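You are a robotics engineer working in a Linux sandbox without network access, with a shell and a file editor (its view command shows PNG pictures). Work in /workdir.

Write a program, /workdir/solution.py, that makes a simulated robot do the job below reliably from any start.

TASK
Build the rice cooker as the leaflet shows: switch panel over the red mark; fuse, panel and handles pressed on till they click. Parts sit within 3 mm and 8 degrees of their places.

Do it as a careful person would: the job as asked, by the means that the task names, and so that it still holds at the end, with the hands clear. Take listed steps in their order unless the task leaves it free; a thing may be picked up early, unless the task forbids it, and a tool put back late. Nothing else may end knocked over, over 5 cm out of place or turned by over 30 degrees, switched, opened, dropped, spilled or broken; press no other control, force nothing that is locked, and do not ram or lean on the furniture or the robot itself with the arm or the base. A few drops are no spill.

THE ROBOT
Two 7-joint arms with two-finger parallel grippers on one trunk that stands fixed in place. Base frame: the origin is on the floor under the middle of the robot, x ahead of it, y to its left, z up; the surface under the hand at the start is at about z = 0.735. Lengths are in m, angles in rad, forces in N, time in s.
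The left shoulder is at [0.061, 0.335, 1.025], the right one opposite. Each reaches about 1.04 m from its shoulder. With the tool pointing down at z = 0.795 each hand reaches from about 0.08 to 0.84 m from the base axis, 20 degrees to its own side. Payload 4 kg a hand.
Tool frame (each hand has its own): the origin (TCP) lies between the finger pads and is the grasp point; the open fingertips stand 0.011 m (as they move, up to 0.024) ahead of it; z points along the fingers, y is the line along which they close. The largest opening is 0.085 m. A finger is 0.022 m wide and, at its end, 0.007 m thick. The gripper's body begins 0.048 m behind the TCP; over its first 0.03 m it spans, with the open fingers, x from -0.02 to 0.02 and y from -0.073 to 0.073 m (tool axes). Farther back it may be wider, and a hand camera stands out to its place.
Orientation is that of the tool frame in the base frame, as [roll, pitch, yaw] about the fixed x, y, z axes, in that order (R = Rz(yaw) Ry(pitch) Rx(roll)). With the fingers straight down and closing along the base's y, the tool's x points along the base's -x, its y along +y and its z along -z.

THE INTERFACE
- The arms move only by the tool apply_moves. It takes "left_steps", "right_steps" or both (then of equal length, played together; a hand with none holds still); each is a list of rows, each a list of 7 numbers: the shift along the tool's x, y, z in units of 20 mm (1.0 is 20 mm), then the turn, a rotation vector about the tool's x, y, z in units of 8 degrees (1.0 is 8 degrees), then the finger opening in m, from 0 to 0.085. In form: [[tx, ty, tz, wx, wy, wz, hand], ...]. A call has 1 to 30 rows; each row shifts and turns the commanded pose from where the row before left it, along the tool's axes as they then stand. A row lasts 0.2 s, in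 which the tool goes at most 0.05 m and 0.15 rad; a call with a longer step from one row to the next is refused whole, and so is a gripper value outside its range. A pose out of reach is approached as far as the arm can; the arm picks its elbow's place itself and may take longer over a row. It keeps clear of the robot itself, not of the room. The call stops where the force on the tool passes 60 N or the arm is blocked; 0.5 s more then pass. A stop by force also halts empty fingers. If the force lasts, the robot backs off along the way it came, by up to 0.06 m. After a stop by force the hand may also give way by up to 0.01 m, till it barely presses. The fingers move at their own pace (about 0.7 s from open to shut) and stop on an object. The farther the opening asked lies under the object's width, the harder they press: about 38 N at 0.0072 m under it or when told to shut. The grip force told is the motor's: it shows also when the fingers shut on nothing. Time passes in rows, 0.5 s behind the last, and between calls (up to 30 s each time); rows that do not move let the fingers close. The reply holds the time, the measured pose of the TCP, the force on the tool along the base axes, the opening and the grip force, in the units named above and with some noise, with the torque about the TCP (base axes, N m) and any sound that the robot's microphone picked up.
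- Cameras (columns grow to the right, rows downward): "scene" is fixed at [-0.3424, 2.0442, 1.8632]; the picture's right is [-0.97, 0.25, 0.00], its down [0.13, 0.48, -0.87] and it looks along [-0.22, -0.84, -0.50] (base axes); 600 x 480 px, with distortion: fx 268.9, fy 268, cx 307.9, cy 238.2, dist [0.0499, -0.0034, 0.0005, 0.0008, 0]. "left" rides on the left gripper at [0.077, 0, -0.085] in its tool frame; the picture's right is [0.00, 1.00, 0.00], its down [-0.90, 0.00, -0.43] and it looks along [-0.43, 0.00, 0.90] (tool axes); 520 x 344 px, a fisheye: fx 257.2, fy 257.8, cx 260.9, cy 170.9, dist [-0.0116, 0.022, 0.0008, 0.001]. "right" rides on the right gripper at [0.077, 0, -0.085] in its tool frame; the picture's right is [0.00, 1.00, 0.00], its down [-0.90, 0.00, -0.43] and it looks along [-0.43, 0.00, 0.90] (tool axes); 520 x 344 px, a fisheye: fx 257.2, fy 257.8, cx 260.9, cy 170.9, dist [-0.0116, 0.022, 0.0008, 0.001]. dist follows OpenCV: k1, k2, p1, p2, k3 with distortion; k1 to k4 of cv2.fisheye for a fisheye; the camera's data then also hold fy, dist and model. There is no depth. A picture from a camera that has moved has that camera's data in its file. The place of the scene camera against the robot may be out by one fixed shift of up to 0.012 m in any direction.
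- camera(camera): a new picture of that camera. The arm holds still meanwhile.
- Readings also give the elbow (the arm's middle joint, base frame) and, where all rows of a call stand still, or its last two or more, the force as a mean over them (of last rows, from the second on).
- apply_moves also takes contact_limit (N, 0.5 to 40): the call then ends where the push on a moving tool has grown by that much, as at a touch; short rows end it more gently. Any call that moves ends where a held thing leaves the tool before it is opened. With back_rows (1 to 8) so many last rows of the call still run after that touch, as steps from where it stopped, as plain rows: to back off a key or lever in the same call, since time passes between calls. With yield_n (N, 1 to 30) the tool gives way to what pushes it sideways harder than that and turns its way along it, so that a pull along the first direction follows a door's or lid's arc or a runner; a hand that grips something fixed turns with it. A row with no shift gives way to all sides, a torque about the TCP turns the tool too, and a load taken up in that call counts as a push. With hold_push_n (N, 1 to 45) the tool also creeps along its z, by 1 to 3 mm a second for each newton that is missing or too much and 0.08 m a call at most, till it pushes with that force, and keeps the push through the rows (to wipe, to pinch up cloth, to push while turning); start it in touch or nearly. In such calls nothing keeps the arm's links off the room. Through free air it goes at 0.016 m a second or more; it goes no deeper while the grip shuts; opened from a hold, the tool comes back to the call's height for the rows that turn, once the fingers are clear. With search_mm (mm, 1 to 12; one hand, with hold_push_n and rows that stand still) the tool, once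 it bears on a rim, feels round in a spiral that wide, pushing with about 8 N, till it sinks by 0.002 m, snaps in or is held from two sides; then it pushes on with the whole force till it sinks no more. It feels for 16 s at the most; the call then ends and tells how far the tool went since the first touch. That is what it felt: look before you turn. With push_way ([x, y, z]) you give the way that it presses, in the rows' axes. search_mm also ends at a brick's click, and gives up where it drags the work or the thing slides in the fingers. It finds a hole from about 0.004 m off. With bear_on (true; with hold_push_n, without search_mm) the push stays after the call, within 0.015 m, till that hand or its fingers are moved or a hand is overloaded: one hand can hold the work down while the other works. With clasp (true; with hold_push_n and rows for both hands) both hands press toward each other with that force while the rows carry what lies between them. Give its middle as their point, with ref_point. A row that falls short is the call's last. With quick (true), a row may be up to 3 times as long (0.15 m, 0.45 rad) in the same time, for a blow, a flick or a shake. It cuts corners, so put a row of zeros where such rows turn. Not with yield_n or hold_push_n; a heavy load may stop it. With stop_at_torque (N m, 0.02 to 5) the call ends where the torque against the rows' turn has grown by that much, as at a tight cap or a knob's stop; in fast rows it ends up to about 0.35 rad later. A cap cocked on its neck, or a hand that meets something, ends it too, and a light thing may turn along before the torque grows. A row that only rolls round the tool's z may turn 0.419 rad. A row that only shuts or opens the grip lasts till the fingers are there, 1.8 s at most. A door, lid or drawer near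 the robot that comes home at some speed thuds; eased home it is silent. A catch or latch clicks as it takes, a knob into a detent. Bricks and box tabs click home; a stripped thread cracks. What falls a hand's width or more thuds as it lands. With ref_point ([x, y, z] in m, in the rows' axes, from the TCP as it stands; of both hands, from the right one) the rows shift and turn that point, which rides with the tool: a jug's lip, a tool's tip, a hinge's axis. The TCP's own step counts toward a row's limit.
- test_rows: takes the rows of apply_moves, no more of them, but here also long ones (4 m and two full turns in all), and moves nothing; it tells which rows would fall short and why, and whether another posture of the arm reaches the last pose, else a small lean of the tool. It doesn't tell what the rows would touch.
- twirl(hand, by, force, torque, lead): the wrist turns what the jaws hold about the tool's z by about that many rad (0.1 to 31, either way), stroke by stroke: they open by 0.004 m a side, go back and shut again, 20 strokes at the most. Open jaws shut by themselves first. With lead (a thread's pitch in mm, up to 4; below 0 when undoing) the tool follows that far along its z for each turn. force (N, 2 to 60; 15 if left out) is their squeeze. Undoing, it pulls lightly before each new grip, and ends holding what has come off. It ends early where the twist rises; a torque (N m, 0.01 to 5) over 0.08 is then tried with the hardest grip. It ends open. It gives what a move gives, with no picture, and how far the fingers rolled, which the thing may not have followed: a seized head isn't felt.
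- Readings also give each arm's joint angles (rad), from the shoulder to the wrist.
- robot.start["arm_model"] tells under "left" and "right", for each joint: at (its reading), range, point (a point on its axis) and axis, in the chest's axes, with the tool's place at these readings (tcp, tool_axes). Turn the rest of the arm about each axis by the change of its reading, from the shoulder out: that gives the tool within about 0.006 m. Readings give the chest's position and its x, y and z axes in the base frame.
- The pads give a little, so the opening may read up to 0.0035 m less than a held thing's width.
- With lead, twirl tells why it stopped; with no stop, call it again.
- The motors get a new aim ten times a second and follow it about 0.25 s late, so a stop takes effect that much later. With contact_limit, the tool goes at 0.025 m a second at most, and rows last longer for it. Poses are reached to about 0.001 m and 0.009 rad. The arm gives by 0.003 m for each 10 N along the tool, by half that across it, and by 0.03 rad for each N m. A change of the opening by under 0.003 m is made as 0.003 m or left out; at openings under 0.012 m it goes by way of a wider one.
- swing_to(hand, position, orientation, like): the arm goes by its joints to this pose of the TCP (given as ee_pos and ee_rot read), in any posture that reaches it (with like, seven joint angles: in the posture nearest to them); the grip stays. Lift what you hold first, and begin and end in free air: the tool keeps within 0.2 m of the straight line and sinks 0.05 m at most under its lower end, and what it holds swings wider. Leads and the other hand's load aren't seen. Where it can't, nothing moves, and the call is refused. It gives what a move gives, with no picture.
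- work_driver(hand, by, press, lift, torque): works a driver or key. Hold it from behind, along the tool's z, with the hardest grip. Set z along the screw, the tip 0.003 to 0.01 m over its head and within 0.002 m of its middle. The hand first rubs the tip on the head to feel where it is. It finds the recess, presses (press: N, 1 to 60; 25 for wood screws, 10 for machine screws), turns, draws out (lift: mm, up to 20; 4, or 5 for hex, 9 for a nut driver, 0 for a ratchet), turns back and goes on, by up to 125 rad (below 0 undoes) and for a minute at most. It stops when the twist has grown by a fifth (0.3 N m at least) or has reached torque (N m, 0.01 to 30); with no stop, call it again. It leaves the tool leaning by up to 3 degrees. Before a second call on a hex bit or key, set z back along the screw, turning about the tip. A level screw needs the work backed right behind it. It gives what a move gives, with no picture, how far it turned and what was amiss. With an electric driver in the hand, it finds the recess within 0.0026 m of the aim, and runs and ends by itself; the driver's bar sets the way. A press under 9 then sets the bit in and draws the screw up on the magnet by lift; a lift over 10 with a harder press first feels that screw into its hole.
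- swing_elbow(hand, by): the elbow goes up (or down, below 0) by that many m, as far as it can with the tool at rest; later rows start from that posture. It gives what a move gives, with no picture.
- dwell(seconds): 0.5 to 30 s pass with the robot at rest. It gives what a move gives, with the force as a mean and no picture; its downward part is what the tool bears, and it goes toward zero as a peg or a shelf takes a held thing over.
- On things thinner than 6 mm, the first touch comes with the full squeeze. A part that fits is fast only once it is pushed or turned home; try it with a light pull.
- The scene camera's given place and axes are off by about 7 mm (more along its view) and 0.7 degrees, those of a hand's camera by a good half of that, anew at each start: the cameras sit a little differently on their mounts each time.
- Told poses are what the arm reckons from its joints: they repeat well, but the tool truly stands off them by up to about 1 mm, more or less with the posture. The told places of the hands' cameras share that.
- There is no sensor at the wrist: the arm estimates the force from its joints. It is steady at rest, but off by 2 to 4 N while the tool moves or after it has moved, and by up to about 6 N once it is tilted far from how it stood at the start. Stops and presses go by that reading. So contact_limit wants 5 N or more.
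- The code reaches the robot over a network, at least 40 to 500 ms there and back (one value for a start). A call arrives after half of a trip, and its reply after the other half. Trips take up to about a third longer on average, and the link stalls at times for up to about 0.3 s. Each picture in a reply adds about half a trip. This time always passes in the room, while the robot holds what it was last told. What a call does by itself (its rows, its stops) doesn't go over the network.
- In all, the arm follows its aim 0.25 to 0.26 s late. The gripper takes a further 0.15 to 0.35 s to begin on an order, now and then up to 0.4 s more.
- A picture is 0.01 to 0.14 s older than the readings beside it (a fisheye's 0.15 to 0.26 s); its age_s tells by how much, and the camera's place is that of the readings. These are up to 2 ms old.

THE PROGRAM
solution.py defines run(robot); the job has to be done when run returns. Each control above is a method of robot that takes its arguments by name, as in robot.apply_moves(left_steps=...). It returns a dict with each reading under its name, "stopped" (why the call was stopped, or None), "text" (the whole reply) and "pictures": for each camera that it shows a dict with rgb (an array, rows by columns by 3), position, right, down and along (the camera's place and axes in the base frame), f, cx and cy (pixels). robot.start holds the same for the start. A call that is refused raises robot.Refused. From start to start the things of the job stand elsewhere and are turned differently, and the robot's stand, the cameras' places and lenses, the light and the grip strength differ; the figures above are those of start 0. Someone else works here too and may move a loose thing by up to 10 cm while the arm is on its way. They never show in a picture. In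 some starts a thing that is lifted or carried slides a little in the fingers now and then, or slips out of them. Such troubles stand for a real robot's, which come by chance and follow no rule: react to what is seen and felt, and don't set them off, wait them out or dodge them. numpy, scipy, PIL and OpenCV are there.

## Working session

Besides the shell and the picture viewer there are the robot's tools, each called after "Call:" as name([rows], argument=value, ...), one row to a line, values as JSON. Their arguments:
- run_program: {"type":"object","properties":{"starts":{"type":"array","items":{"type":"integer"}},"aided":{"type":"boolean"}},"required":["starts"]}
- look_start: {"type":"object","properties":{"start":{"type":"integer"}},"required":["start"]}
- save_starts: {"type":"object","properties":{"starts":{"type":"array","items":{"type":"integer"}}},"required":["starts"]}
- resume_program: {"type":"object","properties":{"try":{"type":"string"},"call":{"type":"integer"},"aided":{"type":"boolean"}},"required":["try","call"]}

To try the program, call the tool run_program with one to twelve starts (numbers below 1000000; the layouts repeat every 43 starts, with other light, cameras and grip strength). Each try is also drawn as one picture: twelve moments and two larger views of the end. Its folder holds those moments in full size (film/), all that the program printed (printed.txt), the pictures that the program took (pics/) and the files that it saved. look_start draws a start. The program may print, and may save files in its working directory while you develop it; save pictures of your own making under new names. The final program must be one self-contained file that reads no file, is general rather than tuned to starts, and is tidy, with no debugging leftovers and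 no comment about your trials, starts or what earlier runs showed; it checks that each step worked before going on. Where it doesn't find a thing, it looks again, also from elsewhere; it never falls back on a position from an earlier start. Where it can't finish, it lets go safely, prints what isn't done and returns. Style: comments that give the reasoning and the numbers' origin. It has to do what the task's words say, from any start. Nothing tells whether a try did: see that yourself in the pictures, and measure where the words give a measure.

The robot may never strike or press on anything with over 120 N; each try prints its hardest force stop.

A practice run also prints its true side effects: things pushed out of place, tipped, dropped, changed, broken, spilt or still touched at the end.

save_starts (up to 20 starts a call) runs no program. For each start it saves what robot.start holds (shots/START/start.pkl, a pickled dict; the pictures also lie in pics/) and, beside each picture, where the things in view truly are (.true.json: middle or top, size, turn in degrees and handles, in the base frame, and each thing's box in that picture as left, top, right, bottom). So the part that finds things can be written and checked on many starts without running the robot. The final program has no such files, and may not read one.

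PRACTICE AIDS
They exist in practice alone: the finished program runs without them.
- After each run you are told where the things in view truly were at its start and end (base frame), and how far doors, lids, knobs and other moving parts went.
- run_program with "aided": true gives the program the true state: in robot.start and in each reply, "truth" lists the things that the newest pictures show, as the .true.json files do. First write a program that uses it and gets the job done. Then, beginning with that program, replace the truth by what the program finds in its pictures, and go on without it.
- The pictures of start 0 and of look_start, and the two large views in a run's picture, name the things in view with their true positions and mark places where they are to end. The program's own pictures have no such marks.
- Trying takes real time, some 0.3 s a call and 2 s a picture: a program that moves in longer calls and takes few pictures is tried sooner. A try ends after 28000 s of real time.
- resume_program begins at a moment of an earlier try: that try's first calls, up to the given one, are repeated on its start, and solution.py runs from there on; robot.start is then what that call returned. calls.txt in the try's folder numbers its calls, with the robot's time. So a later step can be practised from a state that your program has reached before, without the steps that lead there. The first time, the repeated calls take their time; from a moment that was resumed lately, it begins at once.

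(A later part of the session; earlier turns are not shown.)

```bash
cd /workdir && ls && wc -l src/*.py && cat src/p0_head.py src/p1_shapes.py
```

```text
__pycache__
b.sh
build.py
cal.pkl
cal0.pkl
cal2.pkl
calls.py
dl.py
ed.py
f.py
fix_l0.npy
fix_r0.npy
g.sh
geo.py
kin.py
lib.py
m1.py
m2.py
m3.py
m4.py
m5.py
meas.py
mont.py
mounts.pkl
pics
raw.py
runs
see.py
see2.py
shots
show.sh
solution.py
src
src_018b
src_019b
start0
t1.py
t10.py
t11.py
t12.py
t13.py
t14.py
t15.py
t16.py
t17.py
t18.py
t19.py
t2.py
t20.py
t21.py
t22.py
t23.py
t24.py
t25.py
t26.py
t27.py
t28.py
t29.py
t3.py
t30.py
t31.py
t32.py
t33.py
t34.py
t35.py
t4.py
t5.py
t6.py
t7.py
t8.py
t9.py
tc.py
tf.py
tf2.py
tg.py
tm.py
tp.py
v
xlib.py
   158 src/dev.py
    86 src/p0_head.py
   378 src/p1_shapes.py
   253 src/p2_vision.py
   207 src/p2b_find.py
   190 src/p3_arm.py
   311 src/p4_plan.py
   560 src/p5_job.py
    41 src/x.py
  2184 total
"""Build the rice cooker of the leaflet, part by part.

The program keeps a model of the bench: every part is a few boxes and tubes with a pose.
The hand cameras find the parts by their outlines and colours, and each pose is fitted
anew just before the part is gripped or something is put on it. A small planner chooses
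hand, grip and way so that nothing is touched; a part that lies on its side, or that no
single grip can bring to its seat, is first stood on a free spot of the bench. Every part
is looked at in its seat before the next one is fetched.

Lengths are in metres (MM turns millimetres into them), poses are 4 x 4 matrices in the
robot's base frame.
"""
import copy
import heapq
import itertools
from collections import Counter, namedtuple
from contextlib import contextmanager, suppress
from functools import cache, cached_property

import cv2
import numpy as np
from scipy.spatial.transform import Rotation

MM = 0.001
DEG = np.pi / 180
X, Y, Z = np.eye(3)
BENCH_Z = 0.735                       # the top of the bench, as the task gives it


class Trouble(Exception):
    """A step did not come off; the text says what was seen or felt."""


# ---------------------------------------------------------------- poses

def turn(vector):
    """The rotation matrix of a rotation vector."""
    return cv2.Rodrigues(np.asarray(vector, float))[0]


def turn_vector(matrix):
    return Rotation.from_matrix(matrix).as_rotvec()


def frame(origin=(0, 0, 0), axes=np.eye(3)):
    pose = np.eye(4)
    pose[:3, :3], pose[:3, 3] = axes, origin
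    return pose


def spin(angle):
    return frame(axes=turn(angle * Z))


def raised(pose, height):
    return frame(height * Z) @ pose


def inverse(pose):
    return frame(-pose[:3, :3].T @ pose[:3, 3], pose[:3, :3].T)


def carry(pose, points):
    """Points given in the pose's own axes, in the outer frame."""
    return points @ pose[:3, :3].T + pose[:3, 3]


def nudged(pose, step, axes, pivot):
    """The pose shifted by step[:3] and turned about the pivot by step[3:], both in these axes."""
    rotation = turn(axes @ step[3:])
    return frame(pivot - rotation @ pivot + axes @ step[:3], rotation) @ pose


def apart(a, b):
    """The distance and the angle between two poses."""
    cosine = (np.trace(a[:3, :3].T @ b[:3, :3]) - 1) / 2
    return np.linalg.norm(a[:3, 3] - b[:3, 3]), np.arccos(np.clip(cosine, -1, 1))


def unit(vectors):
    return vectors / (np.linalg.norm(vectors, axis=-1, keepdims=True) + 1e-12)


def polar(radius, degrees):
    return radius * np.cos(degrees * DEG), radius * np.sin(degrees * DEG)


# ---------------------------------------------------------------- shapes (built from millimetres)
# An edge sample is a row of seven numbers: a point, the tangent there, and a polarity:
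# +1 where the inside of the outline is the brighter side, -1 the darker, 0 if it varies.

def line(start, end, polarity=0):
    start, end = np.array(start) * MM, np.array(end) * MM
    count = int(np.clip(np.linalg.norm(end - start) / (2 * MM), 3, 16))
    share = (np.arange(count)[:, None] + 1) / (count + 1)
    return np.c_[start + share * (end - start), np.tile([*unit(end - start), polarity], (count, 1))]


def circle(radius, z, at=(0, 0), polarity=0):
    count = int(np.clip(3 * radius, 12, 90))
    angle = np.arange(count) * 2 * np.pi / count
    cos, sin, one = np.cos(angle), np.sin(angle), np.ones(count)
    return np.c_[np.c_[at[0] + radius * cos, at[1] + radius * sin, z * one] * MM,
                 -sin, cos, 0 * one, polarity * one]


def rectangle(xs, ys, z, polarity=0):
    corners = [(xs[0], ys[0], z), (xs[1], ys[0], z), (xs[1], ys[1], z), (xs[0], ys[1], z)]
    return np.vstack([line(corners[i - 1], corners[i], polarity) for i in range(4)])


def slab(low, high, eye, rays):
    """Where rays enter and leave the space between two values of each coordinate."""
    rays = np.where(np.abs(rays) < 1e-9, 1e-9, rays)
    first, second = (low - eye) / rays, (high - eye) / rays
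    return np.minimum(first, second), np.maximum(first, second)


SKIN = 0.3 * MM     # rays meet a solid this far under its surface, so it does not hide its own edges


class Box:
    def __init__(self, xs, ys, zs):
        self.spans = [sorted(xs), sorted(ys), sorted(zs)]
        self.low, self.high = np.array(self.spans).T * MM

    def distance(self, points):
        out = np.maximum(self.low - points, points - self.high)
        return np.linalg.norm(np.maximum(out, 0), axis=1) + np.minimum(out.max(1), 0)

    def hit(self, eye, rays):
        """How far each ray goes before it meets the solid."""
        enter, leave = slab(self.low + SKIN, self.high - SKIN, eye, rays)
        enter, leave = enter.max(1), leave.min(1)
        return np.where((enter < leave) & (leave > 0), enter, np.inf)

    def top(self, polarity):
        xs, ys, zs = self.spans
        return rectangle(xs, ys, zs[1], polarity)

    def edges(self):
        xs, ys, zs = self.spans
        return np.vstack([rectangle(xs, ys, z) for z in zs]
                         + [line((x, y, zs[0]), (x, y, zs[1])) for x in xs for y in ys])


class Tube:
    """An upright cylinder, with a bore or without."""

    def __init__(self, radius, zs, bore=0, at=(0, 0)):
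        self.sizes = radius, zs, at
        self.radius, self.bore, self.at = radius * MM, bore * MM, np.array(at) * MM
        self.low = np.r_[self.at - self.radius, zs[0] * MM]
        self.high = np.r_[self.at + self.radius, zs[1] * MM]

    def distance(self, points):
        radius = np.linalg.norm(points[:, :2] - self.at, axis=1)
        across = np.maximum(radius - self.radius, self.bore - radius if self.bore else -1)
        along = np.maximum(self.low[2] - points[:, 2], points[:, 2] - self.high[2])
        return (np.hypot(np.maximum(across, 0), np.maximum(along, 0))
                + np.minimum(np.maximum(across, along), 0))

    def _within(self, radius, eye, rays):
        offset = eye[:2] - self.at
        square = (rays[:, :2] ** 2).sum(1) + 1e-12
        middle = -rays[:, :2] @ offset / square
        rest = middle ** 2 - (offset @ offset - radius ** 2) / square
        half = np.where(rest > 0, np.sqrt(np.abs(rest)), -np.inf)
        return middle - half, middle + half

    def hit(self, eye, rays):
        enter, leave = slab(self.low[2] + SKIN, self.high[2] - SKIN, eye[2], rays[:, 2])
        near, far = self._within(self.radius - SKIN, eye, rays)
        enter, leave = np.maximum(enter, near), np.minimum(leave, far)
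        if self.bore:
            near, far = self._within(self.bore + SKIN, eye, rays)
            enter = np.where((near < enter) & (enter < far), far, enter)
        return np.where((enter < leave) & (leave > 0), enter, np.inf)

    def edges(self):
        radius, zs, at = self.sizes
        return np.vstack([circle(radius, z, at) for z in zs])

    def flanks(self, eye):
        """The two straight lines of its outline, seen from the eye."""
        radius, zs, at = self.sizes
        offset = eye[:2] - self.at
        heading = np.arctan2(offset[1], offset[0])
        spread = np.arccos(min(1, self.radius / np.linalg.norm(offset)))
        feet = [np.add(at, polar(radius, (heading + side * spread) / DEG)) for side in (-1, 1)]
        return np.vstack([line((*foot, zs[0]), (*foot, zs[1])) for foot in feet])


Pinch = namedtuple("Pinch", "point direction width cost")
Mark = namedtuple("Mark", "normal light dark channel contrast size")


class Kind:
    """A sort of part, upright, with the origin in the middle of its underside.

    solids:  what the hand must keep clear of, and what hides other things
    edges:   what the cameras see of it; flanked are the tubes whose sides show as well
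    alike:   the turns that leave it the same; a round part has them in steps of 15 degrees
    pinches: where the fingers may close
    bite:    how far under its top the fingertips may reach, in mm
    rests:   the ways it can lie on the bench besides upright
    spare:   how much wider than the part the fingers come down, in mm
    release: how far they open to let it go, in mm
    marks:   what tells apart the faces that its outline leaves alike
    """

    def __init__(self, name, solids, edges, colour, folds, pinches=(), bite=0, spare=12, release=6,
                 flanked=(), flips=False, rests=(), marks=()):
        self.name, self.solids, self.colour = name, solids, colour
        self.flanked, self.marks = flanked, marks
        self.edges = np.vstack(edges)
        self.low = np.min([solid.low for solid in solids], axis=0)
        self.high = np.max([solid.high for solid in solids], axis=0)
        self.middle = np.r_[0, 0, self.high[2] / 2]
        self.folds, self.round, self.rests = folds, folds == ROUND, [np.eye(3), *rests]
        self.alike = [spin(2 * np.pi * i / folds) for i in range(folds)]
        if flips:
            over = frame(2 * self.middle, turn(np.pi * X))
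            self.alike += [pose @ over for pose in self.alike]
        self.pinches, self.bite, self.spare, self.release = pinches, bite * MM, spare * MM, release * MM
        self.skin = np.vstack([solid.edges()[::2, :3] for solid in solids])
        self.reach = np.linalg.norm(self.skin - self.middle, axis=1).max()
        cloud = np.random.default_rng(0).uniform(self.low, self.high, (3000, 3))
        self.core = cloud[self.distance(cloud) < -0.5 * MM][:80]

    def distance(self, points):
        return np.min([solid.distance(points) for solid in self.solids], axis=0)


ROUND = 24
RED, GREEN = 0, 1
ON_SIDE, ON_END = turn(np.pi / 2 * X), turn(np.pi / 2 * Y)
HEADINGS = range(0, 360, 15)
PIN_CIRCLE = [polar(42, angle) for angle in (90, 210, 330)]
SOCKET = polar(44, 30)
THERMOSTAT = polar(44, 150)
FRONT_BLADE, FRONT_LEDGE = 91.8, 6      # radius of the blade, height of the ledge under it
SIDE_BLADE, SIDE_LEDGE = 95, 68


def pinch(x, y, degrees, width, cost=0):
    return Pinch(np.array([x, y, 0]) * MM, np.array([*polar(1, degrees), 0]), width * MM, cost)


def across(width):
    """Pinches through the axis of a round part."""
    return [pinch(0, 0, angle, width) for angle in HEADINGS if angle < 180]


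def on_wall(inner, outer):
    """Pinches with one finger on either side of a ring."""
    return [pinch(*polar((inner + outer) / 2, angle), angle, outer - inner) for angle in HEADINGS]


def under_flange(wall, flange, overhang, width, lean):
    """Pinches on a flanged rim. Upright pads would touch the flange alone, and the pot would
    swing about it; so they lean until the outer fingertip props the wall below."""
    pinches = []
    for angle in HEADINGS:
        out = np.array([*polar(1, angle), 0])
        direction = np.cos(lean * DEG) * out - np.sin(lean * DEG) * Z
        tip = wall * out + (flange - overhang / np.tan(lean * DEG)) * Z - width / 2 * direction
        pinches.append(Pinch(tip * MM, direction, width * MM, 0))
    return pinches


def patch(xs, ys, zs):
    return np.array(list(itertools.product(xs, ys, zs))) * MM


def block(name, length, width, height, colour, folds, **more):
    """Pinches through the middle, and 5 mm off it to keep the fingers farther from something."""
    box = Box((-length / 2, length / 2), (-width / 2, width / 2), (0, height))
    pinches = [Pinch((height / 2 * Z + offset) * MM, axis, size * MM, 0.3 * offset.any())
               for axis, size in ((X, length), (Y, width), (Z, height))
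               for offset in (0 * X, *(5 * np.eye(3)), *(-5 * np.eye(3))) if offset @ axis == 0]
    return Kind(name, [box], [box.edges()], colour, folds, pinches, **more)


# All sizes were triangulated from close pictures of the parts.
# The base's red mark, the shell's front ledge and the switch arm's bar point along -y.
SOCKET_BOX = Box((SOCKET[0] - 16.4, SOCKET[0] + 16.4), (SOCKET[1] - 9.4, SOCKET[1] + 9.4), (8, 14))
BASE = Kind(
    "base",
    [Tube(81, (0, 8)), Tube(81, (8, 16), 72), Tube(76.5, (16, 26), 72), Tube(4.8, (8, 26)),
     Tube(8, (8, 18.7), at=THERMOSTAT), *[Tube(3, (8, 18), at=pin) for pin in PIN_CIRCLE],
     SOCKET_BOX,
     Box((-9.5, -5.5), (-62, -50), (8, 18)), Box((5.5, 9.5), (-62, -50), (8, 18))],
    [circle(72.1, 25.9, polarity=-1), circle(72, 8.8, polarity=1), circle(81, 15.9),
     circle(3.6, 26, polarity=1), circle(8, 18.7, THERMOSTAT, 1),
     *[circle(2.2, 18, pin, 1) for pin in PIN_CIRCLE], SOCKET_BOX.top(1)],
    "dark", 1)
POST_TUBE = Tube(7.6, (0, 22), 3.3)
POST = Kind("ceramic post", [POST_TUBE], [POST_TUBE.edges(), circle(3.4, 20.7)], "pale", ROUND,
            across(15.2), bite=15, flanked=[POST_TUBE], flips=True, rests=[ON_SIDE])
LETTERS = patch(range(-10, 11), (-1.5, 0, 1.5), [16])
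FUSE = block("thermal fuse", 26, 12, 16, "orange", 2, bite=8, rests=[ON_SIDE, ON_END],
             marks=[Mark(Z, LETTERS, LETTERS, RED, 0.17, 3 * MM)])
LEVER = Kind(
    "switch arm", [Tube(11, (0, 8), 5.5), Box((-4.5, 4.5), (-67, -9), (0, 8))],
    [circle(11, 8), circle(6.3, 8, polarity=-1), line((-4.5, -12, 8), (-4.5, -67, 8)),
     line((4.5, -67, 8), (4.5, -12, 8)), line((-4.5, -67, 8), (4.5, -67, 8))],
    "pale", 1, [pinch(0, -28, 0, 9), pinch(0, -42, 0, 9, 1), pinch(0, -55, 0, 9, 2),
                *[pinch(0, 0, angle, 22, 2.5) for angle in (0, 15, -15)]], bite=6)
SPRING_TUBE = Tube(8, (0, 12), 6)
SPRING = Kind("sensor spring", [SPRING_TUBE], [circle(8.05, z, polarity=1) for z in (1, 11.3)],
              "gold", ROUND, across(16), bite=9, flanked=[SPRING_TUBE], flips=True, rests=[ON_SIDE])
# A flat pad, 22 mm wide, meets the plate's bore 8.3 mm from its middle.
PLATE = Kind(
    "heating plate", [Tube(60, (11, 19), 13.8), *[Tube(3, (0, 11), at=pin) for pin in PIN_CIRCLE]],
    [circle(60.2, 19.3), circle(60, 11), circle(13.8, 18.3), *[circle(4.2, 19, pin) for pin in PIN_CIRCLE]],
    "pale", 3, on_wall(8.3, 60), bite=9, spare=8)
SENSOR_TUBE = Tube(12.4, (0, 16))
SENSOR = Kind("pot sensor", [SENSOR_TUBE], [SENSOR_TUBE.edges(), circle(3.8, 16)], "pale", ROUND,
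              across(24.8), bite=9, flanked=[SENSOR_TUBE])
SHELL_TUBE = Tube(81, (0, 100), 77)
LEDGES = [Box((-20.5, 20.5), (-100, -80), (0, FRONT_LEDGE)),
          *[Box((80 * s, 102 * s), (-15.3, 15.3), (SIDE_LEDGE - 4, SIDE_LEDGE)) for s in (-1, 1)]]
BLADES = [Box((-10, 10), (-FRONT_BLADE - 2, -FRONT_BLADE + 2), (FRONT_LEDGE, 20.6)),
          *[Box((SIDE_BLADE * s - 2.2, SIDE_BLADE * s + 2.2), (-10, 10), (SIDE_LEDGE, 78.6)) for s in (-1, 1)]]
SHELL = Kind(
    "shell", [SHELL_TUBE, *LEDGES, *BLADES],
    [circle(81, 100, polarity=1), circle(77, 99.7, polarity=-1), circle(81, 0), circle(77, 1),
     *[box.top(-1) for box in LEDGES], *[box.top(1) for box in BLADES]],
    "pale", 1, on_wall(76.2, 81), bite=20, spare=20, flanked=[SHELL_TUBE])
LAMPS = Mark(-Y, patch((-12, -10, 10, 12), [-8], (46, 48)), patch((-19, -2, 2, 19), [-8], (46, 48)), GREEN, 0.4, 8 * MM)
SLOT = Mark(-Z, patch((-19, -17, 17, 19), (-1, 1), [0]), patch((-7, -3, 3, 7), (-1, 1), [0]), RED, 0.3, 8 * MM)
PANEL = block("switch panel", 46, 16, 56, "red", 1, bite=20, rests=[ON_SIDE, ON_END], marks=[LAMPS, SLOT])
HANDLE = block("side handle", 46, 22, 17, "dark", 2, bite=11)
POT_TUBE = Tube(71.8, (7, 88), 68.7)
POT = Kind(
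    "inner pot", [POT_TUBE, Tube(77, (86, 89.4), 70), Tube(69, (0, 10))],
    [circle(76.8, 89.4, polarity=1), circle(68.8, 88, polarity=-1), circle(72, 8), circle(68.9, 9.9)],
    "dark", ROUND, under_flange(71.8, 86, 4.3, 8.4, 25), spare=24, release=11, flanked=[POT_TUBE])
KNOB_TUBE = Tube(15, (31, 42))
LID = Kind(
    "lid", [Tube(66, (0, 8)), Tube(78, (8, 10.6)), Tube(55, (10, 17)), Tube(30, (17, 22)),
            Tube(7, (22, 31)), KNOB_TUBE],
    [circle(78, 10.2), circle(15.2, 42)], "pale", ROUND, across(30), bite=12, spare=16,
    flanked=[KNOB_TUBE])

COUNTS = {SHELL: 1, BASE: 1, POT: 1, LID: 1, PLATE: 1,
          PANEL: 1, FUSE: 1, LEVER: 1, HANDLE: 2, SENSOR: 1, SPRING: 1, POST: 3}
LARGE = [SHELL, BASE, POT, LID, PLATE]
# Where the shut fingers push the parts that have play in their seats: the radius of the face (a
# wall from inside, the knob from outside) and a height so low that the part slides and does not tip.
SHOVES = {SHELL: (77 * MM, 68 * MM), POT: (68.7 * MM, 57 * MM), LID: (-15 * MM, 32 * MM)}
FLOORS = {BASE: 8 * MM, PLATE: 19 * MM}       # level faces on which a dropped part may come to lie


def obstacle(name, solid):
    return Kind(name, [solid], [solid.edges()], None, 1)


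# The furniture keeps its place around the middle of the blue mat (x ahead, y to the left).
MAT_HALF = np.array([185, 350]) * MM
WALL = obstacle("wall", Box((-700, 700), (-500, -385), (-100, 900)))
NEXT_PLACE = obstacle("next workplace", Box((-200, 400), (375, 1000), (0, 70)))
LEAFLET = obstacle("leaflet", Box((0, 60), (-215, 215), (0, 340)))
LEAFLET_ON_MAT = frame((178 * MM, 0, 0), turn(37 * DEG * Y))
IDLE_HAND = obstacle("other hand", Tube(105, (-30, 400)))


class Thing:
    """A part or a piece of furniture. Once it is mounted, it goes along with its host."""

    def __init__(self, kind, pose):
        self.kind, self.host, self.step = kind, None, None
        self.pose = pose
        self.faces_known = not kind.marks

    @property
    def pose(self):
        return self.host.pose @ self._pose if self.host else self._pose

    @pose.setter
    def pose(self, pose):
        self._pose = inverse(self.host.pose) @ pose if self.host else pose

    @property
    def middle(self):
        return carry(self.pose, self.kind.middle)

    def distance(self, points):
        return self.kind.distance(carry(inverse(self.pose), points))

    def hit(self, eye, rays):
        eye, rays = carry(inverse(self.pose), eye), rays @ self.pose[:3, :3]
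        enter, leave = slab(self.kind.low, self.kind.high, eye, rays)
        near, length = enter.max(1) < leave.min(1), np.full(len(rays), np.inf)
        if near.any():
            length[near] = np.min([solid.hit(eye, rays[near]) for solid in self.kind.solids], axis=0)
        return length


def resting(kind, x, y, heading, rest=np.eye(3), floor=BENCH_Z):
    """The pose of a part that rests at the height of the floor, with its middle over x, y."""
    axes = turn(heading * Z) @ rest
    middle = axes @ kind.middle
    return frame((x - middle[0], y - middle[1], floor - (kind.skin @ axes[2]).min()), axes)


# ---------------------------------------------------------------- the gripper

CAMERA = np.array([0.077, 0, -0.085])         # in the tool frame, as the task gives them
CAMERA_AXES = np.array([[0, 1, 0], [-0.9026, 0, -0.4305], [-0.4305, 0, 0.9026]]).T
WRIST = 0.31                                  # from the tool point back to the wrist's middle
PAD = 11 * MM                                 # half a finger's width


def tip_ahead(opening):
    """How far the fingertips stand ahead of the tool point: they swing on 57.5 mm links,
    from 11 mm when open to 24 mm when shut."""
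    return np.sqrt(0.0575 ** 2 - (opening / 2 - 0.0055) ** 2) - 0.033


def pad_edges(side):
    """The edges of one open finger's pad that the hand's own camera sees."""
    return np.vstack([line((-10.6, 42.6 * side, -24), (-10.6, 42.6 * side, 6), side),
                      line((-8, 42.6 * side, 9.9), (8, 42.6 * side, 9.9), side),
                      line((11, 44 * side, -26), (11, 44 * side, 6), -side),
                      line((11, 49.2 * side, -26), (11, 49.2 * side, -3), side),
                      line((11, 44 * side, 6.5), (11, 49 * side, 6.5), side),
                      line((11, 44 * side, -27.2), (11, 49 * side, -27.2), side)])


PADS = Kind("pads", [Box((-8, 8), (45 * side, 48 * side), (-24, 5)) for side in (-1, 1)],
            [pad_edges(side) for side in (-1, 1)], None, 1)


@cache
def hand_balls(opening):
    """Balls (x, y, z, radius) that cover the hand, measured in pictures of one hand by the other.
    The fingers are bare points; all the rest is made some 4 mm too large."""
    half, tip = opening / 2 / MM, tip_ahead(opening) / MM
    balls = [(x, side * (half + y), tip - back, 0)
             for side in (-1, 1) for x in (-11, -4, 4, 11)
             for back, thick in ((0, 7), (5, 9), (11, 11), (18, 13), (26, 14), (36, 15))
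             for y in (0, thick)]
    for side, x in itertools.product((-1, 1), (-9, 9)):
        balls += [(x, side * (half + y), tip - 50, 12) for y in (8, 24)]
        balls += [(x, side * y, z, 14) for y, z in ((half / 2 + 42, -58), (60, -80), (30, -60))]
    balls += [(x, y, -60, 13) for x in (-9, 9) for y in (-12, 12)]
    balls += [(0, 0, -85, 30), (-43, -10, -92, 18), (-43, 10, -92, 18), (-43, 0, -108, 22),
              (82, 0, -98, 27), (55, 0, -115, 18), (60, -25, -148, 29), (60, 25, -148, 29)]
    balls += [(0, 0, z, 44) for z in (-125, -160, -195)]
    balls += [(0, 0, z, 56) for z in (-235, -275, -310)]
    return np.array(balls) * MM


def hand_screens(opening):
    """Boxes that hide from the hand's camera what the fingers and their links hide."""
    half, tip = opening / 2 / MM, tip_ahead(opening) / MM
    boxes = [Box((-21, 21), (-78, 78), (-100, tip - 52))]
    for side in (-1, 1):
        boxes += [Box((-12.5, 12.5), (side * half, side * (half + 15)), (tip - 40, tip + 1.5)),
                  Box((-21, 21), (side * (half - 3), side * (half + 36)), (-60, tip - 36))]
    return boxes
```

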